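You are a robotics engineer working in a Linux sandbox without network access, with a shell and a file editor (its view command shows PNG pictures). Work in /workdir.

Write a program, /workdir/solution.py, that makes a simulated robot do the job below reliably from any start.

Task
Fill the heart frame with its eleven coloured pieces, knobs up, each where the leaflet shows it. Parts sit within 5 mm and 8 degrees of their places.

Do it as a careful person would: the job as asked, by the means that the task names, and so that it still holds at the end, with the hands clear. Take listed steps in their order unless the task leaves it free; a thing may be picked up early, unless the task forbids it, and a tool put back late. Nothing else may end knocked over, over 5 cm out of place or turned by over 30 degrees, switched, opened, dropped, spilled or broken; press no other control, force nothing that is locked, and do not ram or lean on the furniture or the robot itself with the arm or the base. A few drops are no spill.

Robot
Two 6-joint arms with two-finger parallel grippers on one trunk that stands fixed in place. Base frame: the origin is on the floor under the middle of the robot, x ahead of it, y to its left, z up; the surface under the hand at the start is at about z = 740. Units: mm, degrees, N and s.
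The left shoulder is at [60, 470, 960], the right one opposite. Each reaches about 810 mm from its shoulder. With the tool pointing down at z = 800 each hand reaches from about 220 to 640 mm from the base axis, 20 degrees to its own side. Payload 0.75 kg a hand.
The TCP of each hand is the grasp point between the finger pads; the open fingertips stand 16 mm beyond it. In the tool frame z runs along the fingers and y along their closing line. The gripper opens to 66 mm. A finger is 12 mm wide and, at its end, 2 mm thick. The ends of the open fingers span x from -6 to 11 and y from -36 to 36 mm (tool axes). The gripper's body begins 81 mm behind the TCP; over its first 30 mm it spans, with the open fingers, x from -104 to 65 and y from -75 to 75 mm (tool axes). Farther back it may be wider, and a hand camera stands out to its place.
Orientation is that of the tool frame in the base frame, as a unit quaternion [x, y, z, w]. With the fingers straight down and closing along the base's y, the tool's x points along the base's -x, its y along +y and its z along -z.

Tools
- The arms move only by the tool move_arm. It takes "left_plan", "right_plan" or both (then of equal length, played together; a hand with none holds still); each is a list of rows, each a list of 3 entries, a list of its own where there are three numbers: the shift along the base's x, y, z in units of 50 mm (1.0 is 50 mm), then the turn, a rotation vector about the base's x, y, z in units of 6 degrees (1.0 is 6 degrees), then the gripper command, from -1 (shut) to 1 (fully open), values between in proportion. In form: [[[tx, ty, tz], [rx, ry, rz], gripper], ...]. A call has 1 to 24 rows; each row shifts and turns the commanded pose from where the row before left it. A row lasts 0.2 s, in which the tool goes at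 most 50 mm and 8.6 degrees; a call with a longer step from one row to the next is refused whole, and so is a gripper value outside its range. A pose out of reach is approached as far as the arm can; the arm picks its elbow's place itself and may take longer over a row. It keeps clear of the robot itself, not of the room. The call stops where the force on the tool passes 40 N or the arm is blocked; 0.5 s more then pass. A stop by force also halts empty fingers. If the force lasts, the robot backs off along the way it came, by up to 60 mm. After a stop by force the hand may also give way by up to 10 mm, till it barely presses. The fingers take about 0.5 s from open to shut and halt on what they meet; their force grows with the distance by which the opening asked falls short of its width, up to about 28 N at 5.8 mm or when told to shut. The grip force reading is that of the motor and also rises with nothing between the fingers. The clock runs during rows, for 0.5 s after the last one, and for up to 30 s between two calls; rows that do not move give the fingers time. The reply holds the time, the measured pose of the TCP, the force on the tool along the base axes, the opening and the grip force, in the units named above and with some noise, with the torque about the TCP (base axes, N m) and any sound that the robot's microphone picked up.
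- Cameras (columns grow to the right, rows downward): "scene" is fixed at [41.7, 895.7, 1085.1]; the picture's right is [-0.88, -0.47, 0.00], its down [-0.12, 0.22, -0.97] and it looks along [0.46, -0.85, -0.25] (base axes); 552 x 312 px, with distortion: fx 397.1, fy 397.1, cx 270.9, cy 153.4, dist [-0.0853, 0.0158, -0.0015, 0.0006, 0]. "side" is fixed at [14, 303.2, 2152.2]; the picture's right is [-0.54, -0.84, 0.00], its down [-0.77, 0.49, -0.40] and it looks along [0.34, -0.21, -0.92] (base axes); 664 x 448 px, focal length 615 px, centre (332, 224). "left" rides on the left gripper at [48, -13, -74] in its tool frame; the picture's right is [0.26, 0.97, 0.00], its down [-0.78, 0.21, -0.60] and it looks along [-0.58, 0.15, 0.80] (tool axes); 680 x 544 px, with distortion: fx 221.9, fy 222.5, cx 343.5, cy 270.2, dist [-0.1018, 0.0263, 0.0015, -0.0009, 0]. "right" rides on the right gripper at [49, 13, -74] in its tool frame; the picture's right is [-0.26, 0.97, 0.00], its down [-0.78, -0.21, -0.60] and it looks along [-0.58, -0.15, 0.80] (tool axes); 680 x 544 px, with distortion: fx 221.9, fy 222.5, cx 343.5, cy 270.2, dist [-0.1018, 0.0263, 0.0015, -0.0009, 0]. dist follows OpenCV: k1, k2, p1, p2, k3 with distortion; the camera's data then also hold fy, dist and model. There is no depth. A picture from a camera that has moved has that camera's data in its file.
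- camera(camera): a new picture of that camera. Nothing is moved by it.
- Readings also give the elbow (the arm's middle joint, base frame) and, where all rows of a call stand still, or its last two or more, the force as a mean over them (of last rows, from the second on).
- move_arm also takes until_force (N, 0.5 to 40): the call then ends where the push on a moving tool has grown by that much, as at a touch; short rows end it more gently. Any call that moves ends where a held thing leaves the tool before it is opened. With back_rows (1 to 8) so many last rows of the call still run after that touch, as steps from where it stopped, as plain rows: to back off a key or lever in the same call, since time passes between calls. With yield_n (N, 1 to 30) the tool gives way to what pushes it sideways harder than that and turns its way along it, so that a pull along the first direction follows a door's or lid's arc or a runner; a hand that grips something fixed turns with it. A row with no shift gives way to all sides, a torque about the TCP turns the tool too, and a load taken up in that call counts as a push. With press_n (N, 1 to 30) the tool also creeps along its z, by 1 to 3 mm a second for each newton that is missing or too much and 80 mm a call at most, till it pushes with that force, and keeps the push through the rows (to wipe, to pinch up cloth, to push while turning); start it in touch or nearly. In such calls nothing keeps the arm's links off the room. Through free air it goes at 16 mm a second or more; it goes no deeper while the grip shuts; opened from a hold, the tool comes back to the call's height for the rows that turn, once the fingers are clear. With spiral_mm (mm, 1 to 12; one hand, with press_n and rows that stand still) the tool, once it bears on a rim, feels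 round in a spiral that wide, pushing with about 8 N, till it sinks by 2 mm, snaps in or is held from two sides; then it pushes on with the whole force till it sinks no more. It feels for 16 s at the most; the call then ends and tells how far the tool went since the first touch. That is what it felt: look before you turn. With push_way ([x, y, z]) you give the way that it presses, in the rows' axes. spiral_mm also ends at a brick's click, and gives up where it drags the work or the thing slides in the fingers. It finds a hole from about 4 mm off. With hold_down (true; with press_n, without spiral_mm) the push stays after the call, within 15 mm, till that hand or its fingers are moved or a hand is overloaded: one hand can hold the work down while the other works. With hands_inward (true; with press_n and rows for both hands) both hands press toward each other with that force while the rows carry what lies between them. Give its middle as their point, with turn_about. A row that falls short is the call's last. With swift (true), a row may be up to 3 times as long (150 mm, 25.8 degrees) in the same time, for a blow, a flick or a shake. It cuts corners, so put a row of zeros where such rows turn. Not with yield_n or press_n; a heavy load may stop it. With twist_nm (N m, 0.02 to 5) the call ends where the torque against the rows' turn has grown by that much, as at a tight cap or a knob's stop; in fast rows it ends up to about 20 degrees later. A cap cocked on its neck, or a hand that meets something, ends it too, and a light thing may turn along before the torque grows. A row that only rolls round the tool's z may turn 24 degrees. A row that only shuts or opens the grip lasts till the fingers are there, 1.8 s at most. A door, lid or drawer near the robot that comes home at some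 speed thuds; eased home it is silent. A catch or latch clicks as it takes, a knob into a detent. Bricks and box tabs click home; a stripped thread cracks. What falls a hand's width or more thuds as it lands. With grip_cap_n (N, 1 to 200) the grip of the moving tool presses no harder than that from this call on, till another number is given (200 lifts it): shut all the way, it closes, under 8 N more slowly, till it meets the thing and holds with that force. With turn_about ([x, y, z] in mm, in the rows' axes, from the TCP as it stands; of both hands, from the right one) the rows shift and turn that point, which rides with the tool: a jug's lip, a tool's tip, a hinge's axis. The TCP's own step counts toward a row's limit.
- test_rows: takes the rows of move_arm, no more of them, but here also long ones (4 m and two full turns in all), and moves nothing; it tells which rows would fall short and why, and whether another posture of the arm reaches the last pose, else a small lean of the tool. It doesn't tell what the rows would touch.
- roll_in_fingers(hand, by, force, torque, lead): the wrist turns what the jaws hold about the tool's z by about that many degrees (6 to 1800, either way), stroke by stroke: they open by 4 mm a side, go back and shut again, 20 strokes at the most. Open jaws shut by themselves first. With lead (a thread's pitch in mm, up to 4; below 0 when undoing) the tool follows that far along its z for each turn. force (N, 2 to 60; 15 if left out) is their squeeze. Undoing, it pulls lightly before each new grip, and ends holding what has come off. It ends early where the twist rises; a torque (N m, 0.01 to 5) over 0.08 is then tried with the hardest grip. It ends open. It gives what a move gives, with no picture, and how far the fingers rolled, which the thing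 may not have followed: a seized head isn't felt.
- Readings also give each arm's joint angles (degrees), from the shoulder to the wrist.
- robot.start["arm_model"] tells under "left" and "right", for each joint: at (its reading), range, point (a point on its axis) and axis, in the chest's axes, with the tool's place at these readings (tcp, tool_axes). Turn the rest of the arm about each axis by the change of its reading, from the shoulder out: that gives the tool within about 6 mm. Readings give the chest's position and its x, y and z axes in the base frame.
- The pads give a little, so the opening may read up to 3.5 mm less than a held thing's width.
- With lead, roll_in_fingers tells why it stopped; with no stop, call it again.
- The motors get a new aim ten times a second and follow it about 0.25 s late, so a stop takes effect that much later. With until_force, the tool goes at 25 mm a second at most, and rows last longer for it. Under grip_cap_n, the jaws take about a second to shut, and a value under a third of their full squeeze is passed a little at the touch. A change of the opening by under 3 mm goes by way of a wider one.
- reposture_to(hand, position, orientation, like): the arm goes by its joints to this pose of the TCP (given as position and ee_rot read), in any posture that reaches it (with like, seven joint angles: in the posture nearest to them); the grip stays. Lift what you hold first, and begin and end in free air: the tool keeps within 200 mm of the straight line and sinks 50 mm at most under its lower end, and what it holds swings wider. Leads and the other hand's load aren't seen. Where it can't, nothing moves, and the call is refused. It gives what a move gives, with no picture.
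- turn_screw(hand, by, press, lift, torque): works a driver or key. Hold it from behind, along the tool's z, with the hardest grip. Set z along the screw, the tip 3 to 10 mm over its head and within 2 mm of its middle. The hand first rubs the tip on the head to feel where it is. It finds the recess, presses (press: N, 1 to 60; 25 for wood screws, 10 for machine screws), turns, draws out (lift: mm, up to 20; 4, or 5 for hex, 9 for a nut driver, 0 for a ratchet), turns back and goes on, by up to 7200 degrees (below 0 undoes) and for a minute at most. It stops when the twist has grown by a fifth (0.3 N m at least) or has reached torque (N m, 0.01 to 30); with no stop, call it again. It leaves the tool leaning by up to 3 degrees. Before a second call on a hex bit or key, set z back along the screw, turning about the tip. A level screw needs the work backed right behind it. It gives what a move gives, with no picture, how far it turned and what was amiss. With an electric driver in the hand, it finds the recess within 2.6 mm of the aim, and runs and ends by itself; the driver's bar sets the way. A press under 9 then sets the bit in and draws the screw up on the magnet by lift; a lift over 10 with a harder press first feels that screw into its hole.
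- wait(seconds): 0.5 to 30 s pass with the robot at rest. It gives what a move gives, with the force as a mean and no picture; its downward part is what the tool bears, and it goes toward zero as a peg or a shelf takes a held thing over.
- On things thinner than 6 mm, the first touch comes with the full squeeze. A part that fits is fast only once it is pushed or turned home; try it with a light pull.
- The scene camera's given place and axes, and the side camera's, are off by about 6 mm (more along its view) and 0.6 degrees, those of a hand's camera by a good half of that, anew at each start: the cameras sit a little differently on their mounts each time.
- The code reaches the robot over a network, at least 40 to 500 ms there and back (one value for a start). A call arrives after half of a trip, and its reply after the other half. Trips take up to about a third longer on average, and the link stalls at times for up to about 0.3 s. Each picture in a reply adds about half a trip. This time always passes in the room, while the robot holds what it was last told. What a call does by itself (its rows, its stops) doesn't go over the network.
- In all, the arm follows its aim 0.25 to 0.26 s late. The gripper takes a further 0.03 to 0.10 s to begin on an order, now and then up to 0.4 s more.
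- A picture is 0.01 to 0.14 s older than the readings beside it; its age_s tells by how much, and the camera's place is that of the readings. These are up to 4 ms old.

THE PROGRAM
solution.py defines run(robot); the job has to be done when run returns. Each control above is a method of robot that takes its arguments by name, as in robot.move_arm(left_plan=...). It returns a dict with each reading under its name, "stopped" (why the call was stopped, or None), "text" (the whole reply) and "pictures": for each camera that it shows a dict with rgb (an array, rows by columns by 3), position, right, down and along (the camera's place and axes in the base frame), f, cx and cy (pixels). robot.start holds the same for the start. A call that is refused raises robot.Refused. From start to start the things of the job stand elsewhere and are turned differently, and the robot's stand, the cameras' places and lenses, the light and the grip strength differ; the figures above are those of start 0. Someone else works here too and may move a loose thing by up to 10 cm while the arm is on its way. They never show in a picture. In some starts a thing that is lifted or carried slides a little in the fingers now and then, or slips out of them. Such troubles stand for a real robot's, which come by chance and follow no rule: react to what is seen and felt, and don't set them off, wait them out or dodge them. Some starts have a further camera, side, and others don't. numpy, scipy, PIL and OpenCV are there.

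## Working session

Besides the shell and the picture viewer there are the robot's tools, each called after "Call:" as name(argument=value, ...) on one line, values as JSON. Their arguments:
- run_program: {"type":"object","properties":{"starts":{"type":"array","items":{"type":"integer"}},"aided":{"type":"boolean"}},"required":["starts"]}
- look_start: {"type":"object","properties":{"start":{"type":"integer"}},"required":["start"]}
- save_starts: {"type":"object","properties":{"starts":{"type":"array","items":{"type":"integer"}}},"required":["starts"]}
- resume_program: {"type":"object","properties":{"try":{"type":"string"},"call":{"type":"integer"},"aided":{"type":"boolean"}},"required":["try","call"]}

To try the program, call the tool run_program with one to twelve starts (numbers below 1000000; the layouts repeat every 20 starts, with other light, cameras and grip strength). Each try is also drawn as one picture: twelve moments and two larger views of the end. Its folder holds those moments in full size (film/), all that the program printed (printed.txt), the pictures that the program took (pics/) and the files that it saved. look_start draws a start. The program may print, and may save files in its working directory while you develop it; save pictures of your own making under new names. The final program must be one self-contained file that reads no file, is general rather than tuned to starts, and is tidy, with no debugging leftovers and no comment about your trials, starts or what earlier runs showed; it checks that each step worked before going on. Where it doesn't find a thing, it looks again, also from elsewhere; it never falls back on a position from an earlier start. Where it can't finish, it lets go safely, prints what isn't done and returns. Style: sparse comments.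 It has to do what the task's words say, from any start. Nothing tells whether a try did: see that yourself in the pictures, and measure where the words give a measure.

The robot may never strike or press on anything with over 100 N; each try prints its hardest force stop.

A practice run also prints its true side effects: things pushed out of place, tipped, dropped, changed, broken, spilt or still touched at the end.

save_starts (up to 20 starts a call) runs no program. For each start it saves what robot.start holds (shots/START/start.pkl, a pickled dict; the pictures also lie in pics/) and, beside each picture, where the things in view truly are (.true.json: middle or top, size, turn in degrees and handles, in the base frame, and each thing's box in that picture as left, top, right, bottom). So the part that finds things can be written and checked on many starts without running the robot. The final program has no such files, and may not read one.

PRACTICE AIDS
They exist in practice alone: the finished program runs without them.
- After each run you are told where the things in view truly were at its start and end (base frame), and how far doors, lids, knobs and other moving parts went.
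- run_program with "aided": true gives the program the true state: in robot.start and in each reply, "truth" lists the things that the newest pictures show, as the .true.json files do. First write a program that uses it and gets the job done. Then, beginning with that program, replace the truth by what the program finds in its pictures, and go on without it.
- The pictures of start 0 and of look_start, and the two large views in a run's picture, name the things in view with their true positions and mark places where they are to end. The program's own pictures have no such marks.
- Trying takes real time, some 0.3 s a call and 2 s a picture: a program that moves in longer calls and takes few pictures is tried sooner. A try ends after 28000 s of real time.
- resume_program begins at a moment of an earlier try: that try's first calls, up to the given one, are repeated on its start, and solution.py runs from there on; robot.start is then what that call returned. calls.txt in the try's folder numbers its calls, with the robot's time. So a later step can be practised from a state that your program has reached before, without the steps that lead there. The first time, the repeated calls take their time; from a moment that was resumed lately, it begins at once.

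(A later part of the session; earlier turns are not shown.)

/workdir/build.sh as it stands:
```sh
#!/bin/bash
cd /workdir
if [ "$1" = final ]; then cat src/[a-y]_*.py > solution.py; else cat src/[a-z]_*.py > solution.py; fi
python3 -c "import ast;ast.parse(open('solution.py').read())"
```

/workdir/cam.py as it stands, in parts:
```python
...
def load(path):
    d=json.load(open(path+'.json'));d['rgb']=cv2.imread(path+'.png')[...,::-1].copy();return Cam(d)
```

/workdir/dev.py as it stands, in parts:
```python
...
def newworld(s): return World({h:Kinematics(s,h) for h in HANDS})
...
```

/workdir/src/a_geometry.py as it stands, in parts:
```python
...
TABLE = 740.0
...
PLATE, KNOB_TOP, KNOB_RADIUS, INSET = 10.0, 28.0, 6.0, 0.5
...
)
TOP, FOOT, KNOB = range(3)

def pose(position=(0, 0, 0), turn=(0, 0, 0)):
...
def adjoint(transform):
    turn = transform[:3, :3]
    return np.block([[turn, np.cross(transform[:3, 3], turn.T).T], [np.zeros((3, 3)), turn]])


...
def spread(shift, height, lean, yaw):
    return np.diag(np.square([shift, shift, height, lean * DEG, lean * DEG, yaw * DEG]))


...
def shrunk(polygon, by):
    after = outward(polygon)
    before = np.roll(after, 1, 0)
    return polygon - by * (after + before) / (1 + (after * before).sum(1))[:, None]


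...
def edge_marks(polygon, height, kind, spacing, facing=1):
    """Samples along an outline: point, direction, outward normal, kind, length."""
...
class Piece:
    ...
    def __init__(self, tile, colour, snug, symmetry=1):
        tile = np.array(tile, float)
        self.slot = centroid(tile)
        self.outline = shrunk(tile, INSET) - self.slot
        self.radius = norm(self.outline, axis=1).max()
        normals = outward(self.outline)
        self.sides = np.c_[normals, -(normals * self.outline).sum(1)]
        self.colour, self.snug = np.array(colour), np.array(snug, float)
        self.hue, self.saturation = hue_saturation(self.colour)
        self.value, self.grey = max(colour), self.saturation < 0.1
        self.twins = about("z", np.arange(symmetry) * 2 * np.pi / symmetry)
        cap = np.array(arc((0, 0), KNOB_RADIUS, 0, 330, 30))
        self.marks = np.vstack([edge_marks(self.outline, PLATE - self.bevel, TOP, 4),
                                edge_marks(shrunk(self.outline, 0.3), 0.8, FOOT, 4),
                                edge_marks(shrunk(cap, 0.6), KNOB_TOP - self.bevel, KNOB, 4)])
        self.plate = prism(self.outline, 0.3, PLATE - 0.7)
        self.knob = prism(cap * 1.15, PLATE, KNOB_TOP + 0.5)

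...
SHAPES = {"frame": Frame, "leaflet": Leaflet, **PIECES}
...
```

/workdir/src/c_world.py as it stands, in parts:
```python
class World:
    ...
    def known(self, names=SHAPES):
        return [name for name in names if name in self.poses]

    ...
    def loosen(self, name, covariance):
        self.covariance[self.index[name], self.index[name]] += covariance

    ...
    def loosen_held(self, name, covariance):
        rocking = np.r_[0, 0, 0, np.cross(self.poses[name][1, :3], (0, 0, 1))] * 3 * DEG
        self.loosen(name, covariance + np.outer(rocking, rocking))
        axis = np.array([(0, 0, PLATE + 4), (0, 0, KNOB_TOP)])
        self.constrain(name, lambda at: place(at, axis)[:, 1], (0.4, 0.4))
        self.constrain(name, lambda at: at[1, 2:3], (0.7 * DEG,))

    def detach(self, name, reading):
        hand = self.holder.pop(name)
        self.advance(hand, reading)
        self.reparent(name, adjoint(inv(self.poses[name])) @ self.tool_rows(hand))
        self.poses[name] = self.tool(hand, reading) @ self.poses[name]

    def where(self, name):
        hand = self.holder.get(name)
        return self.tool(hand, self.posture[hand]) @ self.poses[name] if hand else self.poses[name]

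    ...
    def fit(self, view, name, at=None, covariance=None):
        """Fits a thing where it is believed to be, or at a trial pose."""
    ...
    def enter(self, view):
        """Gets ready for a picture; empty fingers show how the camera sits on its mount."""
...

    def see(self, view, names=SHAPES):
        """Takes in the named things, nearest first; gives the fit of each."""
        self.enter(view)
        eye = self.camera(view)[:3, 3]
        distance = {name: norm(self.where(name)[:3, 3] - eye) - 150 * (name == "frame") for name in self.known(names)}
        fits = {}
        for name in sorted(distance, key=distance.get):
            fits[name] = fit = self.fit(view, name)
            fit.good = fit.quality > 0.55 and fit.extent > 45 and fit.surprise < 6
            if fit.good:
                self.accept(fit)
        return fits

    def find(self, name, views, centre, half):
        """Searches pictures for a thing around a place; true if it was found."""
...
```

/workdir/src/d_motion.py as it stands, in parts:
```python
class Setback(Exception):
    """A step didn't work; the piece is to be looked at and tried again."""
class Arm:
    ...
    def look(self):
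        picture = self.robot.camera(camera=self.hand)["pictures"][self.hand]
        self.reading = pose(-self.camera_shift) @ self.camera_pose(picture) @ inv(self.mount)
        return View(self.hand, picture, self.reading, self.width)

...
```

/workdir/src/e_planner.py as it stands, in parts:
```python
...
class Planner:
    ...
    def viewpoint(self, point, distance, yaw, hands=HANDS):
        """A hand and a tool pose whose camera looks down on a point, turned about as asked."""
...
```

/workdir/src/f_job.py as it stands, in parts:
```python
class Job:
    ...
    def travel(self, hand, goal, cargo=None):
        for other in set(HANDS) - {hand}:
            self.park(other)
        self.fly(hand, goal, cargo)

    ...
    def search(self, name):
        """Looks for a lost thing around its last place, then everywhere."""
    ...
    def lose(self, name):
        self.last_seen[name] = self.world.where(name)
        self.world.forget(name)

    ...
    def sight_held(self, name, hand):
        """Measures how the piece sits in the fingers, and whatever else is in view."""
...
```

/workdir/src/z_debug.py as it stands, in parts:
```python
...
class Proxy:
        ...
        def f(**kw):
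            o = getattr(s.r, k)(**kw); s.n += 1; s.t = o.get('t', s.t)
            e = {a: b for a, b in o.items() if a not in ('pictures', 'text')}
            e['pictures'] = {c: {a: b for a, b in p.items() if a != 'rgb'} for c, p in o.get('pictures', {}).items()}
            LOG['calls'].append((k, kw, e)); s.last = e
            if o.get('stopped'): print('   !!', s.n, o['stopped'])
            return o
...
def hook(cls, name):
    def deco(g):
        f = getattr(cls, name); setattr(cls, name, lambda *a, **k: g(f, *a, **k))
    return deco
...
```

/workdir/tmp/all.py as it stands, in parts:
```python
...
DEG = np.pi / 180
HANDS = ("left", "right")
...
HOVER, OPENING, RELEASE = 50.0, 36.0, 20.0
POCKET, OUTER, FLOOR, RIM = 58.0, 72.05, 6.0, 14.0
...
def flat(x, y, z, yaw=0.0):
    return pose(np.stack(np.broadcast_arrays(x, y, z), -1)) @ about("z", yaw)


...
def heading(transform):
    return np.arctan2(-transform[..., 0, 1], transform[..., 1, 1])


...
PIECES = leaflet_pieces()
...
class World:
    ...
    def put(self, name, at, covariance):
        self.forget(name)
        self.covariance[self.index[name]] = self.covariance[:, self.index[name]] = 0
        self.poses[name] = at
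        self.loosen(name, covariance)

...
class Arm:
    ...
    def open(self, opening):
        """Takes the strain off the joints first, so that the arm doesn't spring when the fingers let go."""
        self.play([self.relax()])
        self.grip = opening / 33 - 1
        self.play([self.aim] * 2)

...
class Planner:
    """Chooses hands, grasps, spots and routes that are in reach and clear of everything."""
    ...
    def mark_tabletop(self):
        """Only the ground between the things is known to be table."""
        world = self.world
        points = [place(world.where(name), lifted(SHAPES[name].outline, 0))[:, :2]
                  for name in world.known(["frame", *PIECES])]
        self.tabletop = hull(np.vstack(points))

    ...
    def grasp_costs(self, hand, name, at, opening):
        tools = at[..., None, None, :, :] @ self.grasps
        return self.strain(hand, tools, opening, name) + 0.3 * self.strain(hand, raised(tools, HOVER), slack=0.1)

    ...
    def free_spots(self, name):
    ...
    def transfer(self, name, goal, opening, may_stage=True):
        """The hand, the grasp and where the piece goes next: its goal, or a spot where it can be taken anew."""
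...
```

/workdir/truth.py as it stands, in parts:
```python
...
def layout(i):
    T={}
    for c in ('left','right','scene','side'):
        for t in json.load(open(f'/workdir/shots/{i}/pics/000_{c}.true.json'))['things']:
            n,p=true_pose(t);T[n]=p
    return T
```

```bash
cd /workdir && cat src/e_planner* src/f_job* src/z_debug*
```

```text
def leaned(lean):
    return about("y", np.pi - np.asarray(lean))


def raised(tool, by):
    return pose((0, 0, by)) @ tool


class Planner:
    """Chooses hands, grasps, spots and routes that are in reach and clear of everything."""
    PAD = np.array([2.5, 0, 9.0])
    YAWS, LEANS = np.arange(0, 360, 10) * DEG, np.arange(-30, 36, 5) * DEG
    LIMITS = np.array([(-150, -60, 22, -125, 14, -166), (150, 78.5, 150, 125, 120, 166)]) * DEG
    EASY = np.array([(-110, -40, 45, -70, 32, -125), (110, 68, 135, 70, 110, 125)]) * DEG
    BODY = np.array([(x, y, z) for xs, z in (((-104, -50, 10, 65), -81), ((-135, -30, 70), -130), ((-100, 60), -210))
                     for x in xs for y in (-75, -25, 25, 75)]
                    + [(66, -30, -58), (66, 30, -58), (-26, -60, -52), (-26, 60, -52)], float)

    def __init__(self, world):
        self.world, self.tabletop = world, None
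        sines, cosines = np.sin(self.LEANS), np.cos(self.LEANS)
        heights = PLATE + 3 + 7 * cosines + np.maximum(7 * sines, -4.2 * sines)
        self.grasps = (about("z", self.YAWS)[:, None] @ flat(0, 0, heights) @ leaned(self.LEANS) @ pose(-self.PAD))
        self.awkward = np.square(self.LEANS / DEG / np.where(self.LEANS > 0, 16, 20))

    def mark_tabletop(self):
        """Only the ground between the things is known to be table."""
        world = self.world
        points = [place(world.where(name), lifted(SHAPES[name].outline, 0))[:, :2]
                  for name in world.known(["frame", *PIECES])]
        self.tabletop = hull(np.vstack(points))

    def strain(self, hand, tools, opening=0.0, handled=None, slack=0.0):
        """How uneasy tool poses are; infinite where they are out of reach or touch something."""
        world, arm = self.world, self.world.kinematics[hand]
        joints = arm.joints(tools)
        below, above = ((joints - easy) / (limit - easy) for easy, limit in zip(self.EASY, self.LIMITS))
        tight = [np.maximum(below, above).clip(0)]
        body = place(tools, self.BODY)
        tight.append((58 - body[..., 2].min(-1, keepdims=True) + TABLE) / 20)
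        tight.append((170 - norm(body[..., :2] - arm.shoulder[:2], axis=-1).min(-1, keepdims=True)) / 70)
        if "leaflet" in world.poses:
            planes = Leaflet.solid @ inv(world.poses["leaflet"])
            tight.append((50 - outside(planes, body).min(-1, keepdims=True)) / 35)
        knobs = [place(world.where(name), np.array([(0, 0, KNOB_TOP - 1)]))[0]
                 for name in world.known(PIECES) if name != handled and name not in world.holder]
        if knobs:
            knobs = place(inv(tools), np.array(knobs))
            knobs[..., 1] = np.abs(knobs[..., 1]) - opening / 2
            gap = np.minimum(*(outside(part, knobs) for part in Fingers.parts[:2])) - KNOB_RADIUS
            tight.append((8 - gap.min(-1, keepdims=True)) / 7)
        tight = np.concatenate(tight, -1).clip(0)
        return np.where(tight.max(-1) > 1 + slack, np.inf, 4 * np.square(tight).sum(-1))

    def grasp_costs(self, hand, name, at, opening):
        tools = at[..., None, None, :, :] @ self.grasps
        return self.strain(hand, tools, opening, name) + 0.3 * self.strain(hand, raised(tools, HOVER), slack=0.1)

    def route(self, hand, start, goal, cargo=None):
        """Tool poses from start to goal, turning the way that the roll joint allows; None if there are none."""
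        world, arm = self.world, self.world.kinematics[hand]
        ends = np.array([start, goal])
        joints = arm.joints(ends)
        rough = joints[:, 0] - joints[:, 5]
        yaws = rough + wrap(heading(ends) - rough)
        rests = about("z", -yaws) @ ends
        swing = twist(inv(rests[0]) @ rests[1])[3:]
        count = int(max(norm(goal[:3, 3] - start[:3, 3]) / 28, np.hypot(yaws[1] - yaws[0], norm(swing)) / (7 * DEG))) + 2
        even = np.linspace(0, 1, count + 1)[1:]
        share = 0.6 * even + 0.4 * even ** 2 * (3 - 2 * even)
        best = np.inf, None
        for pivot, pace, bulge in product((0, arm.hand), (1, 0.5, 2), ((0, 0), (-60, 0), (-130, 0), (60, 0))):
            tools = about("z", yaws[0] + share ** pace * (yaws[1] - yaws[0])) @ rests[0] @ pose(turn=np.outer(share, swing))
            anchors = ends[:, :3, 3] - pivot * ends[:, :3, 2] * (1, 1, 0)
            tools[:, :3, 3] = (anchors[0] + np.outer(share, anchors[1] - anchors[0]) + pivot * tools[:, :3, 2] * (1, 1, 0)
                               + np.outer(4 * share * (1 - share), (*bulge, 0)))
            cost = self.strain(hand, tools, slack=0.25).mean() + abs(bulge[0]) / 60 + 0.3 * (pace != 1) + pivot / 500
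            if np.abs(np.diff(arm.joints(tools), axis=0)).max() > 45 * DEG:
                continue
            if cargo:
                cost += max(0, outside(self.tabletop, tools[:, :2, 3]).max()) / 10
                if "leaflet" in world.poses:
                    planes = Leaflet.solid @ inv(world.poses["leaflet"])
                    cost += 2 * max(0, PIECES[cargo].radius + 20 - outside(planes, tools[:, :3, 3] - (0, 0, 30)).min())
            if cost < best[0]:
                best = cost, tools
            if best[0] < 1:
                break
        return best[1]

    def free_spots(self, name):
        world, radius = self.world, PIECES[name].radius
        spots = np.array(list(product(np.arange(200, 700, 25), np.arange(-500, 501, 25), [TABLE])))
        gaps = [-outside(self.tabletop, spots[:, :2]) + radius / 2,
                heart_distance(place(inv(world.poses["frame"]), spots), OUTER) - 12]
        if "leaflet" in world.poses:
            gaps.append(outside(Leaflet.solid @ inv(world.poses["leaflet"]), spots + (0, 0, 60)) - 50)
        gaps += [outside(PIECES[other].sides, place(inv(world.where(other)), spots)[:, :2]) - 12
                 for other in world.known(PIECES) if other != name]
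        return spots[np.min(gaps, 0) > radius]

    def transfer(self, name, goal, opening, may_stage=True):
        """The hand, the grasp and where the piece goes next: its goal, or a spot where it can be taken anew."""
        at, goals = self.world.where(name), goal @ PIECES[name].twins
        taking = {hand: self.grasp_costs(hand, name, at, opening) + self.awkward for hand in HANDS}
        leaving = {hand: self.grasp_costs(hand, name, goals, RELEASE) for hand in HANDS}
        options = []
        for hand in HANDS:
            turns = np.abs(wrap(heading(goals) - heading(at)))[:, None, None]
            costs = taking[hand] + leaving[hand] + 0.3 * turns
            for twin, yaw, lean in zip(*np.unravel_index(np.argsort(costs, None)[:12], costs.shape)):
                options.append((costs[twin, yaw, lean], hand, self.grasps[yaw, lean], goals[twin], True))
        least = min(option[0] for option in options)
        spots = self.free_spots(name) if may_stage and least > 7 else np.zeros((0, 3))
        spots = spots[np.argsort(norm(spots - goal[:3, 3], axis=1))[:60:2]]
        for spot in spots:
            there = {hand: self.grasp_costs(hand, name, pose(spot), OPENING) for hand in HANDS}
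            for turn, yaw in enumerate(self.YAWS):
                shifted = {hand: np.roll(there[hand], -turn, 0) for hand in HANDS}
                onward = min((shifted[hand] + leaving[hand] + self.awkward).min() for hand in HANDS)
                for hand in HANDS:
                    costs = taking[hand] + shifted[hand] + 0.3 * abs(wrap(yaw - heading(at)))
                    options.append((6 + onward + costs.min(), hand, self.grasps[summit(-costs)], flat(*spot, yaw), False))
        for cost, hand, grasp, target, final in sorted(options, key=lambda option: option[0])[:25]:
            if np.isfinite(cost) and self.route(hand, raised(at @ grasp, HOVER), raised(target @ grasp, HOVER),
                                                name) is not None:
                return hand, grasp, target, final
        raise Setback("it is out of reach")

    def parking(self, name, hand):
        """A free spot nearby for the piece in a hand."""
        at, held = self.world.where(name), self.world.poses[name]
        spots = self.free_spots(name)
        targets = pose(spots)[:, None] @ about("z", heading(at) + self.YAWS)
        costs = (self.strain(hand, targets @ inv(held), OPENING, name, slack=0.2) + np.abs(wrap(self.YAWS))
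                 + norm(spots - at[:3, 3], axis=1)[:, None] / 60)
        if not np.isfinite(costs).any():
            raise Setback("there is no spot to put it down")
        return targets[summit(-costs)]

    def viewpoint(self, point, distance, yaw, hands=HANDS):
        """A hand and a tool pose whose camera looks down on a point, turned about as asked."""
        tools = (flat(*point, TABLE) @ about("z", self.YAWS)[:, None] @ leaned(self.LEANS)
                 @ pose((-40, 0, 74 - distance)))
        costs = np.array([self.strain(hand, tools) + 0.5 * self.awkward
                          + 4 * np.square(wrap(self.YAWS - yaw))[:, None] for hand in hands])
        best = summit(-costs)
        if not np.isfinite(costs[best]):
            raise Setback("no camera can look there")
        return hands[best[0]], tools[best[1:]]

    def drop_pose(self, name, slot, neighbours):
        """The pose near a slot that leaves the most room to the rim and to the pieces that are in."""
        world, piece = self.world, PIECES[name]
        shifts = np.arange(-3, 3.1, 0.25)
        steps = np.array(list(product(shifts, shifts, np.array([-1, -0.5, 0, 0.5, 1]) * DEG)))
        trials = slot @ flat(steps[:, 0], steps[:, 1], 0, steps[:, 2])
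        corners = place(trials, lifted(piece.outline, 0))
        gaps = [INSET - heart_distance(place(inv(world.poses["frame"]), corners), POCKET).max(1)]
        for other in neighbours:
            there, shape = world.where(other), PIECES[other]
            theirs = place(inv(trials) @ there, lifted(shape.outline, 0))
            gaps.append(np.maximum(*((points[..., :2] @ sides[:, :2].T + sides[:, 2]).min(1).max(1) for points, sides in
                                     ((place(inv(there), corners), shape.sides), (theirs, piece.sides)))))
        gaps = np.minimum(gaps, 2.5)
        merit = gaps.min(0) + 0.2 * gaps.sum(0) - 0.03 * np.square(steps * (1, 1, 2 / DEG)).sum(1)
        return trials[merit.argmax()]


class Job:
    AREA = (500, 0), (320, 700)

    def __init__(self, robot):
        kinematics = {hand: Kinematics(robot.start, hand) for hand in HANDS}
        self.arms = {hand: Arm(robot, hand, kinematics[hand]) for hand in HANDS}
        self.world = World(kinematics)
        self.planner = Planner(self.world)
        self.parked, self.placed, self.last_seen = set(), [], {}

    def tool(self, hand):
        return self.world.tool(hand, self.arms[hand].reading)

    def move(self, hand, tools, free=True):
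        arm = self.arms[hand]
        self.parked.discard(hand)
        arm.follow([arm.kinematics.joints(self.world.reading_for(hand, tool)) for tool in tools], free)

    def glide(self, hand, goal, step=8.0, free=True):
        start = self.tool(hand)
        change = twist(inv(start) @ goal)
        count = int(max(norm(change[:3]) / step, norm(change[3:]) / (4 * DEG))) + 1
        self.move(hand, moved(start, np.outer(np.arange(1, count + 1) / count, change)), free)

    def miss(self, hand, goal, point):
        """How far a point of the tool is from its goal, and the turn still needed, in base axes."""
        tool = self.tool(hand)
        return np.r_[(goal - tool)[:3] @ np.r_[point, 1], twist(goal @ inv(tool))[3:]]

    def align(self, hand, goal, point, across, upward):
        """Brings a point of the tool to its goal; the last of the way is made without the sticky shoulder."""
        arm = self.arms[hand]
        allowed = np.array([across, across, upward, 1.2 * DEG, 1.2 * DEG, 0.5 * DEG])
        for _ in range(5):
            miss = self.miss(hand, goal, point)
            if (np.abs(miss) < allowed).all():
                return
            if norm(miss[:2]) > 3 or (np.abs(miss) > allowed)[2:5].any():
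                self.glide(hand, goal)
                continue
            joints = arm.kinematics.joints(arm.reading)
            axes = np.kron(np.eye(2), self.tool(hand)[:3, :3])
            slope = axes @ adjoint(pose(-point)) @ arm.kinematics.jacobian(joints) * (1, 0, 1, 1, 1, 1) / allowed[:, None]
            step = np.linalg.solve(slope.T @ slope + np.eye(6) / (2 * DEG) ** 2, slope.T @ (miss / allowed))
            arm.follow([joints + step])

    def rise(self, hand):
        tool = self.tool(hand)
        lack = TABLE + HOVER + 15 - place(tool, Planner.PAD[None])[0, 2]
        if lack > 8:
            self.glide(hand, raised(tool, lack + 5), 12)

    def travel(self, hand, goal, cargo=None):
        for other in set(HANDS) - {hand}:
            self.park(other)
        self.fly(hand, goal, cargo)

    def fly(self, hand, goal, cargo=None):
        self.rise(hand)
        start = self.tool(hand)
        path = self.planner.route(hand, start, goal, cargo)
        if path is None and cargo is None:
            home = self.home(hand)
            legs = [self.planner.route(hand, start, home), self.planner.route(hand, home, goal)]
            path = None if any(leg is None for leg in legs) else np.concatenate(legs)
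        if path is None:
            raise Setback("there is no clear way")
        self.move(hand, path)

    def home(self, hand):
        return pose(self.arms[hand].kinematics.shoulder + (270, 0, 10)) @ leaned(0)

    def park(self, hand):
        if hand not in self.parked:
            self.fly(hand, self.home(hand))
            self.parked.add(hand)

    def look(self, hand):
        view = self.arms[hand].look()
        return view, self.world.see(view)

    def look_at(self, point, distance, yaw):
        hand, tool = self.planner.viewpoint(point, distance, yaw)
        self.arms[hand].grip = 1
        self.travel(hand, tool)
        return self.arms[hand].look()

    def sweep(self, yaw=0.0):
        """Pictures of the whole work area."""
        views = []
        for hand, side in zip(HANDS, (1, -1)):
            self.arms[hand].grip = 1
            for x, y, lean in ((380, 390, 0), (440, 390, 30), (430, 130, 30), (370, 130, 0)):
                self.travel(hand, flat(x, side * y, TABLE + 220, -side * yaw) @ leaned(lean * DEG))
                views.append(self.arms[hand].look())
        return views

    def find_all(self, views):
        world = self.world
        coloured = [name for name in PIECES if not PIECES[name].grey]
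        for names in (coloured, ["frame"], ["leaflet"], PIECES):
            for name in names:
                if name == "leaflet" and name not in world.poses:
                    world.find_leaflet(views, *self.AREA)
                elif name not in world.poses and world.find(name, views, *self.AREA):
                    for view in views:
                        world.see(view, [name])
        return len(world.known()) == len(SHAPES)

    def survey(self):
        for yaw in (0, 50, -35):
            if self.find_all(self.sweep(yaw * DEG)):
                break
        if "frame" not in self.world.poses:
            raise Setback("the frame wasn't found")
        self.planner.mark_tabletop()

    def search(self, name):
        """Looks for a lost thing around its last place, then everywhere."""
        world, near = self.world, self.last_seen.get(name)
        if near is not None:
            views = []
            for distance, yaw in ((240, 0), (300, 80), (300, -80)):
                views.append(self.look_at(near[:2, 3], distance, yaw * DEG))
                world.see(views[-1])
                if world.find(name, views[-1:], near[:2, 3], (200, 200)):
                    return
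        for yaw in (0, 50):
            if world.find(name, self.sweep(yaw * DEG), *self.AREA):
                return
        raise Setback(f"the {name} wasn't found")

    def lose(self, name):
        self.last_seen[name] = self.world.where(name)
        self.world.forget(name)

    def slot(self, name):
        """The piece's place in the frame, turned as near as its symmetry allows to how it lies."""
        slots = self.world.poses["frame"] @ flat(*PIECES[name].slot, FLOOR) @ PIECES[name].twins
        return slots[np.abs(wrap(heading(slots) - heading(self.world.where(name)))).argmin()]

    def seated(self, name):
        if name not in self.world.poses:
            return False
        off = inv(self.slot(name)) @ self.world.where(name)
        return norm(off[:2, 3]) < 3.8 and abs(off[2, 3]) < 2.2 and tilt(off) < 4 * DEG and abs(heading(off)) < 5 * DEG

    def check_grip(self, name, hand):
        if not self.arms[hand].holds():
            raise Setback("it slipped out")

    def sight_piece(self, name, hand, doubt):
        self.world.loosen(name, doubt)
        view, fits = self.look(hand)
        if not fits[name].good or fits[name].quality < 0.65:
            self.lose(name)
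            self.world.find(name, [view], self.last_seen[name][:2, 3], (160, 160))
            if name not in self.world.poses or norm((self.world.where(name) - self.last_seen[name])[:3, 3]) > 8:
                raise Setback("it isn't where it was")

    def pick(self, name, hand, grasp, opening):
        world, arm = self.world, self.arms[hand]
        arm.grip = 1
        self.travel(hand, raised(world.where(name) @ grasp, HOVER + 5))
        self.sight_piece(name, hand, spread(1.5, 0, 0, 2))
        arm.grip = opening / 33 - 1
        self.glide(hand, world.where(name) @ pose((0, 0, 23)) @ grasp, 12)
        self.sight_piece(name, hand, spread(0.7, 0, 0, 1))
        self.align(hand, world.where(name) @ pose((0, 0, 21)) @ grasp, Planner.PAD, 1.5, 4)
        self.glide(hand, world.where(name) @ pose((0, 0, 1)) @ grasp)
        self.align(hand, world.where(name) @ grasp, Planner.PAD, 1, 1.5)
        arm.open(0)
        if not arm.holds():
            raise Setback("the fingers missed the knob")
        world.attach(name, hand, arm.reading)
        self.glide(hand, raised(self.tool(hand), 14), 5)
        self.rise(hand)
        self.sight_held(name, hand)

    def sight_held(self, name, hand):
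        """Measures how the piece sits in the fingers, and whatever else is in view."""
        world = self.world
        self.check_grip(name, hand)
        world.loosen_held(name, spread(0.2, 0.2, 0.3, 0.3))
        view, fits = self.look(hand)
        if not fits[name].good or fits[name].quality < 0.65:
            world.loosen_held(name, spread(3, 3, 7, 7))
            if not world.see(view, [name])[name].good:
                raise Setback("it can't be made out in the fingers")
        return view, fits

    def carrying(self, name, at):
        """The tool pose that brings the held piece to a pose."""
        return at @ inv(self.world.poses[name])

    def bring(self, name, hand, at, across=0.35, upward=1.5):
        self.align(hand, self.carrying(name, at), self.world.poses[name][:3, 3], across, upward)

    def height(self, name, hand, over):
        return (inv(over) @ self.tool(hand) @ self.world.poses[name])[2, 3]

    def lower(self, name, hand, at):
        """Lowers the held piece till it stands at a pose; false if it bears on something higher."""
        for depth in (1, 2.5, 4):
            self.glide(hand, self.carrying(name, raised(at, -depth)), 4, free=False)
            self.check_grip(name, hand)
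            if self.height(name, hand, at) < 1:
                return True
        return self.height(name, hand, at) < 2.5

    def let_go(self, name, hand, opening, height=None):
        world, arm = self.world, self.arms[hand]
        world.detach(name, arm.reading)
        world.loosen(name, spread(0.7, 2, 3, 1))
        if height is not None:
            world.rest(name, height)
        arm.open(opening)
        self.glide(hand, raised(self.tool(hand), 24), 5)

    def set_down(self, name, hand, spot):
        self.travel(hand, self.carrying(name, raised(spot, HOVER)), name)
        self.sight_held(name, hand)
        self.glide(hand, self.carrying(name, raised(spot, 8)))
        self.let_go(name, hand, OPENING, TABLE if self.lower(name, hand, spot) else None)

    def sight_frame(self, name, hand):
        world = self.world
        view, fits = self.sight_held(name, hand)
        if not fits["frame"].good and fits["frame"].extent > 45:
            raise Setback("the frame isn't where it was")

    def insert(self, name, hand, target):
        world, piece = self.world, PIECES[name]
        self.travel(hand, self.carrying(name, raised(target, HOVER - FLOOR)), name)
        self.sight_frame(name, hand)
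        for attempt in range(7):
            self.glide(hand, self.carrying(name, raised(self.drop_pose(name, attempt), PLATE + 5)))
            for _ in range(3):
                self.sight_frame(name, hand)
                above = raised(self.drop_pose(name, attempt), PLATE + 3.5)
                miss = self.miss(hand, self.carrying(name, above), world.poses[name][:3, 3])
                self.bring(name, hand, above)
                if norm(miss[:2]) < 1.2 and abs(miss[5]) < 1.2 * DEG:
                    break
            if self.lower(name, hand, raised(self.drop_pose(name, attempt), 4)):
                break
            self.sight_frame(name, hand)
        else:
            raise Setback("it doesn't go in")
        push = world.poses["frame"][:3, :2] @ piece.snug
        if piece.snug.any():
            self.glide(hand, self.carrying(name, pose(push * 3 + (0, 0, 2.5)) @ self.slot(name)), 2, free=False)
        down = self.lower(name, hand, pose(push * 3) @ self.slot(name))
        self.sight_held(name, hand)
        self.let_go(name, hand, RELEASE, TABLE + FLOOR if down else None)
        self.arms[hand].grip = 1
        self.rise(hand)
        self.sight_piece(name, hand, spread(0.5, 0, 0, 0.5))

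    def drop_pose(self, name, attempt):
        """Later attempts feel around the best pose."""
        neighbours = [other for other in self.placed if other != name and other in self.world.poses]
        reach = 0 if attempt < 2 else 0.5 * attempt ** 0.7
        return (self.planner.drop_pose(name, self.slot(name), neighbours)
                @ pose((reach * np.cos(2.4 * attempt), reach * np.sin(2.4 * attempt), 0)))

    def recover(self, name):
        """Leaves the hands empty and up after a setback."""
        world = self.world
        hand = world.holder.get(name)
        if hand and self.arms[hand].holds():
            self.rise(hand)
            self.set_down(name, hand, self.planner.parking(name, hand))
        elif hand:
            world.advance(hand, self.arms[hand].reading)
            self.lose(name)
        for hand, arm in self.arms.items():
            if arm.grip < -0.9:
                arm.open(RELEASE)
            self.rise(hand)

    def fit_in(self, name):
        world = self.world
        for attempt in range(8):
            try:
                if name not in world.poses:
                    self.search(name)
                if not self.seated(name):
                    opening = RELEASE + 4 if world.crowded(name, world.where(name)) else OPENING
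                    hand, grasp, target, final = self.planner.transfer(name, self.slot(name), opening)
                    self.pick(name, hand, grasp, opening)
                    if final:
                        self.insert(name, hand, target)
                    else:
                        self.set_down(name, hand, target)
                if self.seated(name):
                    self.placed.append(name)
                    return
            except Setback as setback:
                print(f"{name}: {setback}")
                self.recover(name)

    def inspect(self):
        """Measures all pieces afresh from two sides."""
        world = self.world
        for name in world.known(PIECES):
            world.loosen(name, spread(1, 2, 3, 1.5))
        confirmed = set()
        for yaw in (-50, 50):
            middle = place(world.poses["frame"], np.array([(0, 12, 0)]))[0, :2]
            fits = world.see(self.look_at(middle, 230, yaw * DEG))
            confirmed |= {name for name, fit in fits.items() if fit.good}
        for name in set(world.known(PIECES)) - confirmed:
            self.lose(name)
        self.placed = [name for name in PIECES if self.seated(name)]

    def work(self):
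        self.survey()
        for _ in range(3):
            for name in PIECES:
                if name not in self.placed:
                    self.fit_in(name)
            self.inspect()
            if len(self.placed) == len(PIECES):
                return


def run(robot):
    job = Job(robot)
    try:
        job.work()
    except (Setback, robot.Refused) as setback:
        print(f"Stopped early: {setback}")
    for hand in HANDS:
        job.park(hand)
    missing = [name for name in PIECES if name not in job.placed]
    print("Not in place: " + ", ".join(missing) if missing else "All eleven pieces are in place.")


import pickle, time, traceback, copy
np.set_printoptions(precision=1, suppress=True, linewidth=200)
LOG = dict(calls=[], sees=[], marks=[])
class Proxy:
    def __init__(s, r): s.r = r; s.start = r.start; s.Refused = r.Refused; s.n = 0; s.t = 0
    def __getattr__(s, k):
        def f(**kw):
            o = getattr(s.r, k)(**kw); s.n += 1; s.t = o.get('t', s.t)
            e = {a: b for a, b in o.items() if a not in ('pictures', 'text')}
            e['pictures'] = {c: {a: b for a, b in p.items() if a != 'rgb'} for c, p in o.get('pictures', {}).items()}
            LOG['calls'].append((k, kw, e)); s.last = e
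            if o.get('stopped'): print('   !!', s.n, o['stopped'])
            return o
        return f
def say(*a): print(f'[{PX.n} {PX.t:.0f}s]', *a)
def snap(w): return dict(poses=copy.deepcopy(w.poses), values=copy.deepcopy(w.values), holder=dict(w.holder), posture=dict(w.posture), covariance=w.covariance.copy())
def fmt(T): return np.r_[T[:3, 3], heading(T) / DEG, tilt(T) / DEG]
def hook(cls, name):
    def deco(g):
        f = getattr(cls, name); setattr(cls, name, lambda *a, **k: g(f, *a, **k))
    return deco
@hook(Arm, 'look')
def _(f, s):
    v = f(s); v.n = PX.n; v.width = s.width; return v
@hook(World, 'see')
def _(f, s, view, names=SHAPES):
    if names is SHAPES: LOG['sees'].append((view.n, view.hand, view.reading, view.width, snap(s)))
    r = f(s, view, names)
    if names is SHAPES:
        say('  see', view.hand[0], ' '.join(f'{n[:3]}{"" if x.good else "!"}{x.quality*100:.0f}' + (f'(s{x.surprise:.0f})' if getattr(x, 'surprise', 0) > 3.5 else '') for n, x in r.items() if x.extent > 45),
            *[f'| {n[:3]} off {fmt(inv(JOB.slot(n)) @ s.where(n))} held {twist(s.poses[n])[:3]}' for n in s.holder if 'frame' in s.poses])
    return r
@hook(World, 'find')
def _(f, s, name, views, *a):
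    r = f(s, name, views, *a); say('find', name, [getattr(v, 'n', 0) for v in views], fmt(s.poses[name]) if r else 'NOT FOUND'); return r
@hook(World, 'find_leaflet')
def _(f, s, *a):
    r = f(s, *a); say('find leaflet', fmt(s.poses['leaflet']) if r else 'NOT FOUND'); return r
@hook(Planner, 'transfer')
def _(f, s, name, *a):
    r = f(s, name, *a); say('PLAN', name, r[0], 'lean', round(np.arcsin(-r[1][2, 0]) / DEG), 'final' if r[3] else f'stage {fmt(r[2])}', 'from', fmt(s.world.where(name))); return r
@hook(Job, 'align')
def _(f, s, hand, goal, point, *a):
    n = PX.n; u = np.repeat([1, DEG], 3); m = s.miss(hand, goal, point) / u; f(s, hand, goal, point, *a); say('  align', PX.n - n, m, '->', s.miss(hand, goal, point) / u)
@hook(Job, 'lower')
def _(f, s, name, hand, at):
    n = PX.n; r = f(s, name, hand, at); say('  lower', PX.n - n, 'OK' if r else 'BLOCKED', fmt(inv(at) @ s.tool(hand) @ s.world.poses[name]), PX.last[hand + '_contact_force']); return r
@hook(Job, 'fit_in')
def _(f, s, name):
    f(s, name); say('DONE' if name in s.placed else 'FAILED', name, fmt(inv(s.slot(name)) @ s.world.where(name)) if name in s.world.poses else '')
@hook(Job, 'inspect')
def _(f, s):
    f(s)
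    for n in PIECES: say('INSPECT', n, n in s.placed, fmt(inv(s.slot(n)) @ s.world.where(n)) if n in s.world.poses else '')
@hook(Job, '__init__')
def _(f, s, robot):
    global JOB
    JOB = s; f(s, robot)
_run = run
def run(robot):
    global PX
    PX = Proxy(robot); t = time.process_time()
    LOG['start'] = robot.start
    try: _run(PX)
    except Exception: print('CRASH', traceback.format_exc())
    finally:
        say('cpu', round(time.process_time() - t), 'bands', [a.lag[12:] / DEG * 10 for a in JOB.arms.values()])
        LOG['end'] = snap(JOB.world); pickle.dump(LOG, open('log.pkl', 'wb'))
```

```bash
cd /workdir && cat t2.py dev.py truth.py rl.py && ls runs runs/006_start0 && df -h . | tail -1 && tail -5 runs/006_start0/printed.txt
```

```text
from truth import *
for i in range(20):
    s=pickle.load(open(f'shots/{i}/start.pkl','rb'));W=newworld(s);T=layout(i);P=Planner(W)
    for n,p in T.items(): W.put(n,p,np.eye(6))
    P.mark_tabletop();out=[];t0=time.time()
    for n in PIECES:
        if n not in T: out.append('?');continue
        o=''
        for k in range(3):
            try: h,g,t,f=P.transfer(n,W.poses['frame']@flat(*PIECES[n].slot,FLOOR),OPENING)
            except Setback: o+='X';break
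            o+=h[0]+str(round(np.arcsin(-g[2,0])/DEG))+('' if f else '>');W.poses[n]=t
            if f:break
        out.append(o)
    print(i,'L' if 'leaflet' in T else ' ',' '.join(out),round(time.time()-t0))
import glob,json,pickle,time,sys
exec(compile(''.join(open(f).read() for f in sorted(glob.glob('/workdir/src/[a-y]_*.py'))),'/workdir/tmp/all.py','exec'))
open('/workdir/tmp/all.py','w').write(''.join(open(f).read() for f in sorted(glob.glob('/workdir/src/[a-y]_*.py'))))
np.set_printoptions(precision=2,suppress=True,linewidth=220)
def reading(r,h):
    return pose(r[h+'_position'],Rotation.from_quat(r[h+'_ee_rot']).as_rotvec())
def newworld(s): return World({h:Kinematics(s,h) for h in HANDS})
def draw(W,view,fits=None,k=2,crop=None):
    im=cv2.resize((view.rgb*165*(0.6+0.4*view.free[...,None])).clip(0,255).astype(np.uint8)[...,::-1],None,fx=k,fy=k,interpolation=cv2.INTER_CUBIC).copy()
    for n in W.known():
        rel=inv(W.camera(view))@W.where(n)
        t=Trace(view,SHAPES[n],rel,lambda p,kk:W.sight_test(view,n,W.where(n))(np.eye(4),p,kk),np.zeros((6,6)))
        if t.count<6: continue
        f=t.match(np.zeros((1,6)),1)[0][0]
        for p,g in zip(t.pixels,f): cv2.circle(im,tuple(np.round(((p+.5)*k-.5)*16).astype(int).tolist()),20,(0,255,0) if g>.4 else (0,0,255),-1,cv2.LINE_AA,4)
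    return im if crop is None else im[crop[1]*k:crop[3]*k,crop[0]*k:crop[2]*k]
from dev import *
OFF={}
def true_pose(t):
    n=t['name'];c=np.array(t['centre']);yaw=t['yaw']*DEG
    if n=='heart frame': return 'frame',flat(c[0],c[1],c[2]-7,yaw)@pose((0,-10.6,0))
    if n=='leaflet': return n,flat(c[0],c[1],740,yaw+np.pi/2)@pose((-96.5,0,0))
    o=PIECES[n].outline;m=(o.max(0)+o.min(0))/2
    return n,flat(c[0],c[1],c[2]-14,yaw)@pose((-m[0],-m[1],0))
def layout(i):
    T={}
    for c in ('left','right','scene','side'):
        for t in json.load(open(f'/workdir/shots/{i}/pics/000_{c}.true.json'))['things']:
            n,p=true_pose(t);T[n]=p
    return T
from truth import *
import copy
class Run:
    def __init__(s,d):
        s.d=glob.glob(f'/workdir/runs/{d}_*')[0];s.L=pickle.load(open(s.d+'/log.pkl','rb'));s.sees={}
        fs=sorted([f for f in glob.glob(s.d+'/pics/*.png') if '/000_' not in f],key=lambda f:int(f.split('/')[-1].split('_')[0]));ns=[i+1 for i,c in enumerate(s.L['calls']) if c[0]=='camera'];assert len(fs)==len(ns),(len(fs),len(ns));s.files=dict(zip(ns,fs))
        for e in s.L['sees']: s.sees.setdefault(e[0],e)
    def world(s,snap):
        W=newworld(s.L['start'])
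        for k,v in copy.deepcopy(snap).items(): setattr(W,k,v)
        return W
    def pic(s,n):
        (h,p),=s.L['calls'][n-1][2]['pictures'].items();p=dict(p);p['rgb']=cv2.imread(s.files[n])[...,::-1];return p
    def at(s,n):
        _,h,r,w,snap=s.sees[n];return s.world(snap),View(h,s.pic(n),r,w)
def tile(ims,cols,path='/workdir/tmp/a.png'):
    ims=list(ims)+[0*ims[0]]*(-len(ims)%cols);cv2.imwrite(path,np.vstack([np.hstack(ims[i:i+cols]) for i in range(0,len(ims),cols)]))
if __name__=='__main__':
    R=Run(sys.argv[1]);ims=[]
    k=int(sys.argv[2]);crop=tuple(map(int,sys.argv[3].split(',')))
    for n in map(int,sys.argv[4:]):
        W,v=R.at(n);F=W.see(v);print(n,{a[:3]:round(float(f.quality),2) for a,f in F.items() if f.extent>45});ims.append(draw(W,v,k=k,crop=crop))
    tile(ims,max(1,1700//ims[0].shape[1]))
runs:
002_start0
003_start0
004_start0
005_start0
006_start0
007_start0

runs/006_start0:
calls.txt
film
film.png
log.pkl
pics
printed.txt
solution.py
/dev/vda        252G  1.9G   80G   3% /
[527 768s] INSPECT black quadrant True [-0.4 -0.  -0.7 -0.3  2.2]
[527 768s] INSPECT teal wedge True [ 1.8  0.9 -2.2  0.   1.4]
[527 768s] INSPECT pink wedge True [-1.5 -1.   0.8 -0.3  1.9]
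All eleven pieces are in place.
[528 773s] cpu 62 bands [array([1.2, 8.3, 2.8, 0.8, 1.1, 2. ]), array([0.9, 9.8, 2.5, 1.3, 1.7, 1.6])]
```

```bash
cd /workdir && cat > t3.py <<'EOF'
from truth import *
i=18
s=pickle.load(open(f'shots/{i}/start.pkl','rb'));W=newworld(s);T=layout(i);P=Planner(W)
for n,p in T.items(): W.put(n,p,np.eye(6)); print(n,p[:3,3],round(heading(p)/DEG))
P.mark_tabletop()
for n in PIECES:
    for k in range(3):
        goal=W.poses['frame']@flat(*PIECES[n].slot,FLOOR)
        if n.startswith('orange'):
            print('goal',goal[:3,3],heading(goal)/DEG,'at',W.poses[n][:3,3],heading(W.poses[n])/DEG)
            for h in HANDS:
                a=P.grasp_costs(h,n,W.poses[n],OPENING);b=P.grasp_costs(h,n,goal,RELEASE)
                print(h,np.isfinite(a).sum(),a.min(),np.isfinite(b).sum(),b.min(),(a+b).min())
            print(len(P.free_spots(n)))
        try: h,g,t,f=P.transfer(n,goal,OPENING)
        except Setback: print('X');break
        W.poses[n]=t
        if f:break
EOF
python3 t3.py; python3 t2.py
```

```text
frame [378.43 -86.74 740.  ] -86
red square [ 433. -516.  740.] 18
yellow triangle [306.06 305.   740.  ] -27
blue rhomboid [428. 233. 740.] -37
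white triangle [ 568.74 -367.5   740.  ] 15
green triangle [506.47 116.28 740.  ] -176
purple triangle [ 475.24 -352.48  740.  ] 112
orange quadrant [656.95 202.69 740.  ] 123
teal wedge [363.8  128.63 740.  ] 15
pink wedge [ 585.53 -129.33  740.  ] 14
black quadrant [304.6 106.  740. ] -90
brown quadrant [ 308.68 -284.27  740.  ] -18
leaflet [ 660.44 -142.57  740.  ] -8
goal [ 424.62 -159.41  746.  ] -86.0 at [656.95 202.69 740.  ] 123.0
left 52 0.5070841218803779 0 inf inf
right 0 inf 454 0.0 inf
175
X
0   r20 l5 l10 r-25 l10 r-20 r30>l0 l25 l10 l-30 r15 2
1 L r25 l0 l0 r-20 l-5 r-10 r-25 l-25>l0 l20 l-10 r0 1
2   r0 l10 l25 r20 l30 r-20 r-30 l0>r0 l30 l0>r-15 r15 2
3   r-5 l15 l30 r20 l0>r20 r-25 r30 l30>r0 l30 l0>r10 r-20 2
4   r15 l20 l10 r-30 l10 r-30 r0>l-25 l15>r-15 l10 l-30 r25 2
5 L r0 l0 l-15 r-20 l-15 r-20 r30 l25 l10 l30 r15 1
6 L r0 l0 l15 r-5 l15 r0 r-20 l-15>r-15 l10 l30 r0 1
7   r15 l0 l-10 r0>l30 l10 r30 r0>l-25 l20>r-15 l10 l-30 r-5>l20 3
8   r25 l25 l-10 r-10 l5 r-10 r0 l0 l-15 l0 r10 0
9 L r5 l-15 l25 r20 l30 r-20 r25 l-25>r0 l30 l0>r10 r-15 2
10   r10 l25>r-15 r30 r-25 l0>r-15 r15 r25 l-15>r-5 l0>r25 l10>r10 r20 2
11 L r0 l-5>l35 l0>r-15 r0 l30 r-5 r0 l-25>r-25 l15 l-30 r15 4
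12 L r0 l20 r25 r-5 l0>l35 r0 r-10 l0>r0 l30 l0>r0 r0 3
13 L r15 l-20 r30 r-5 l0>r0 r5 r15 l0>r0 l30 l0>r-5 r-10 2
14 L r0 l-10 r-25 r0 l-25 r-10 r-5 l15>r25 l-20 l-5>r0 r0 2
15   r0 l-25>r25 l-15 r0 l25 r-5 r0 l20 l-25>r30 r-25 r-5 2
16 L r0 l-20 r25 r-10 l0>r-10 r-10 r-20 l30>r-5 l30 l0>r0 r-15 2
17 L r0 l0 l10 r20 l10 r-20 r25 l-30 l-10 l-5>l25 r-15 1
18 L r0 l-15 l-30 r0 l30 r-5 r5 X r-20 r30 r-20 2
19 L r-5 l-15 l25 r-25 l30 r-25 r30 l0>r-5 l25 l-5>r-15 r20 2
```

```bash
cd /workdir && python3 - <<'EOF'
import re
def sub(f,a,b):
    s=open(f).read(); assert s.count(a)==1,(f,a,s.count(a)); open(f,'w').write(s.replace(a,b))
G,V,W,M,P,J,Z=['src/'+n for n in 'a_geometry.py b_vision.py c_world.py d_motion.py e_planner.py f_job.py z_debug.py'.split()]
sub(G,"""edge_marks(self.outline, PLATE - self.bevel, TOP, 4),""","""edge_marks(shrunk(self.outline, -0.15), PLATE - 0.75, TOP, 4),""")
sub(G,"edge_marks(shrunk(cap, 0.6), KNOB_TOP - self.bevel, KNOB, 4)","edge_marks(shrunk(cap, 0.75), KNOB_TOP - 0.9, KNOB, 4)")
sub(G,"""TOP, FOOT, KNOB = range(3)""","""PAD = np.array([2.5, 0, 9.0])
TOP, FOOT, KNOB = range(3)""")
sub(P,"""    PAD = np.array([2.5, 0, 9.0])\n""","")
sub(P,"pose(-self.PAD)","pose(-PAD)")
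sub(P,"""        spots = spots[np.argsort(norm(spots - goal[:3, 3], axis=1))[:60:2]]
        for spot in spots:""","""        handy = np.minimum(norm(spots - goal[:3, 3], axis=1), norm(spots - self.BETWEEN_HANDS, axis=1))
        for spot in spots[np.argsort(handy)[:90:2]]:""")
sub(P,"""    YAWS, LEANS =""","""    BETWEEN_HANDS = 330, 0, TABLE
    YAWS, LEANS =""")
s=open(J).read().replace("Planner.PAD","PAD");open(J,'w').write(s)

sub(W,"""    def detach(self""","""    def slackness(self, name):
        \"\"\"How a held piece can slip: along the pads, rocking between them, and round its knob.\"\"\"
        ways = adjoint(inv(self.poses[name]) @ pose(PAD))[:, [0, 2, 4]] * (3, 3, 7 * DEG)
        return ways @ ways.T + spread(0.3, 0.3, 0.5, 8)

    def detach(self""")
sub(W,"""    def see(self, view, names=SHAPES):""","""    def reconsider(self, view, name, covariance):
        \"\"\"Lets a thing shift if it fits the picture clearly better some way off.\"\"\"
        self.enter(view)
        quality = self.fit(view, name).quality
        if quality < 0.8 and self.fit(view, name, covariance=covariance).quality > max(0.6, quality + 0.15):
            self.loosen(name, covariance)

    def see(self, view, names=SHAPES):""")

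sub(J,"""        for _ in range(5):
            miss = self.miss(hand, goal, point)""","""        for _ in range(4):
            miss = self.miss(hand, goal, point)""")
sub(J,"1.2 * DEG, 1.2 * DEG, 0.5 * DEG]","1.4 * DEG, 1.4 * DEG, 0.8 * DEG]")
sub(J,"across=0.35, upward=1.5","across=0.6, upward=1.5")
sub(J,"""    def look(self, hand):
        view = self.arms[hand].look()
        return view, self.world.see(view)

    def look_at(self, point, distance, yaw):
        hand, tool = self.planner.viewpoint(point, distance, yaw)
        self.arms[hand].grip = 1
        self.travel(hand, tool)
        return self.arms[hand].look()
""","""    def look_at(self, point, distance, yaw):
        \"\"\"A picture from above; a hand that holds a piece takes it itself.\"\"\"
        cargo = next(iter(self.world.holder), None)
        hand, tool = self.planner.viewpoint(point, distance, yaw, [*self.world.holder.values()] or HANDS)
        if not cargo:
            self.arms[hand].grip = 1
        self.travel(hand, tool, cargo)
        return self.arms[hand].look()
""")
sub(J,"""        world, near = self.world, self.last_seen.get(name)
        if near is not None:
            views = []
            for distance, yaw in ((240, 0), (300, 80), (300, -80)):
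                views.append(self.look_at(near[:2, 3], distance, yaw * DEG))
                world.see(views[-1])
                if world.find(name, views[-1:], near[:2, 3], (200, 200)):
                    return
        for yaw in (0, 50):
""","""        world, near = self.world, self.last_seen.get(name)
        for distance, yaw in ((240, 0), (300, 80), (300, -80)) if near is not None else ():
            view = self.look_at(near[:2, 3], distance, yaw * DEG)
            world.see(view)
            if world.find(name, [view], near[:2, 3], (240, 240)):
                return
        for yaw in (0, 50) if not world.holder else ():
""")
sub(J,"""        self.world.loosen(name, doubt)
        view, fits = self.look(hand)
        if not fits[name].good or fits[name].quality < 0.65:
            self.lose(name)
            self.world.find(name, [view], self.last_seen[name][:2, 3], (160, 160))
            if name not in self.world.poses or norm((self.world.where(name) - self.last_seen[name])[:3, 3]) > 8:
                raise Setback("it isn't where it was")
""","""        world, view = self.world, self.arms[hand].look()
        expected = world.where(name)
        world.loosen(name, doubt)
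        world.reconsider(view, name, spread(4, 1, 2, 6))
        if not world.see(view)[name].good:
            self.lose(name)
            world.find(name, [view], expected[:2, 3], (160, 160))
        if name not in world.poses or norm((world.where(name) - expected)[:3, 3]) > 20:
            raise Setback("it isn't where it was")
""")
sub(J,"""        view, fits = self.look(hand)
        if not fits[name].good or fits[name].quality < 0.65:
            world.loosen_held(name, spread(3, 3, 7, 7))
            if not world.see(view, [name])[name].good:
                raise Setback("it can't be made out in the fingers")
        return view, fits
""","""        view = self.arms[hand].look()
        world.reconsider(view, name, world.slackness(name))
        fits = world.see(view)
        if not fits[name].good and not PIECES[name].grey:
            raise Setback("it can't be made out in the fingers")
        return fits
""")
sub(J,"""        world = self.world
        view, fits = self.sight_held(name, hand)
        if not fits["frame"].good and fits["frame"].extent > 45:
            raise Setback("the frame isn't where it was")
""","""        fit = self.sight_held(name, hand)["frame"]
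        if not fit.good and fit.extent > 45:
            self.follow_frame()
            raise Setback("the frame wasn't where it was")

    def follow_frame(self):
        \"\"\"Finds a frame that has been moved; the pieces in it are expected to have gone along.\"\"\"
        world = self.world
        self.lose("frame")
        self.search("frame")
        shift = world.poses["frame"] @ inv(self.last_seen["frame"])
        for name in world.known(self.placed):
            world.put(name, shift @ world.poses[name], spread(2, 1, 1, 2))
""")
sub(Z,"def say(*a): print(f'[{PX.n} {PX.t:.0f}s]', *a)","""DBG = open('debug.txt', 'w'); _print = print
def print(*a): _print(*a); say('PRINT', *a)
def say(*a): _print(f'[{PX.n} {PX.t:.0f}s]', *a, file=DBG, flush=True)""")
sub(Z,"""@hook(World, 'find')""","""@hook(World, 'reconsider')
def _(f, s, view, name, c):
    s.enter(view); t = s.covariance.trace(); f(s, view, name, c)
    if s.covariance.trace() > t + 10: say('  LOOSENED', name)
@hook(World, 'find')""")
EOF
python3 t2.py; ./build.sh
```

```text
0   r20 l5 l10 r-25 l10 r-20 r0>r30 l25 l10 l0>l25 r15 2
1 L r25 l0 l0 r-20 l-5 r-10 r-25 l-25>l0 l20 l-10 r0 1
2   r0 l10 l25 r20 l30 r-20 r-30 l0>r0 l30 l0>r-10 r15 2
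3   r-5 l15 l30 r20 l0>r20 r-25 r30 l30>r5 l30 l0>r10 r-20 2
4   r15 l20 l10 r-30 l10 r-30 r0>l15 l15>r-15 l10 l-30 r25 2
5 L r0 l0 l-15 r-20 l-15 r-20 r30 l25 l10 l30 r15 0
6 L r0 l0 l15 r-5 l15 r0 r-20 l-15>r-10 l10 l30 r0 1
7   r15 l0 l-10 r0>l25 l10 r30 r0>l-25 l20>r-15 l10 l-30 r-5>l20 3
8   r25 l25 l-10 r-10 l5 r-10 r0 l0 l-15 l0 r10 0
9 L r5 l-15 l25 r20 l30 r-20 r25 l20>r0 l30 l0>r-10 r-15 2
10   r10 l25>r-15 r30 r-25 l-5>r5 r15 r25 l-15>r-5 l0>r25 l0>r10 r20 3
11 L r0 l-5>l35 l0>r-10 r0 l30 r-5 r0 l-25>r-20 l15 l-30 r15 3
12 L r0 l20 r25 r-5 l0>l35 r0 r-10 l0>r0 l30 l0>r0 r0 2
13 L r15 l-20 r30 r-5 l0>r0 r5 r15 l0>r0 l30 l0>r-5 r-10 2
14 L r0 l-10 r-25 r0 l-25 r-10 r-5 l15>r20 l-20 l-5>r10 r0 2
15   r0 l-25>r25 l-15 r0 l25 r-5 r0 l20 l-20>r25 r-25 r-5 2
16 L r0 l-20 r25 r-10 l0>r-10 r-10 r-20 l30>r0 l30 l0>r0 r-15 3
17 L r0 l0 l10 r20 l10 r-20 r25 l-30 l-10 l-5>l25 r-15 1
18 L r0 l-15 l-30 r0 l30 r-5 r5 l25>r35 r-20 r30 r-20 4
19 L r-5 l-15 l25 r-25 l30 r-25 r30 l0>r-5 l25 l-5>r-15 r20 2
```

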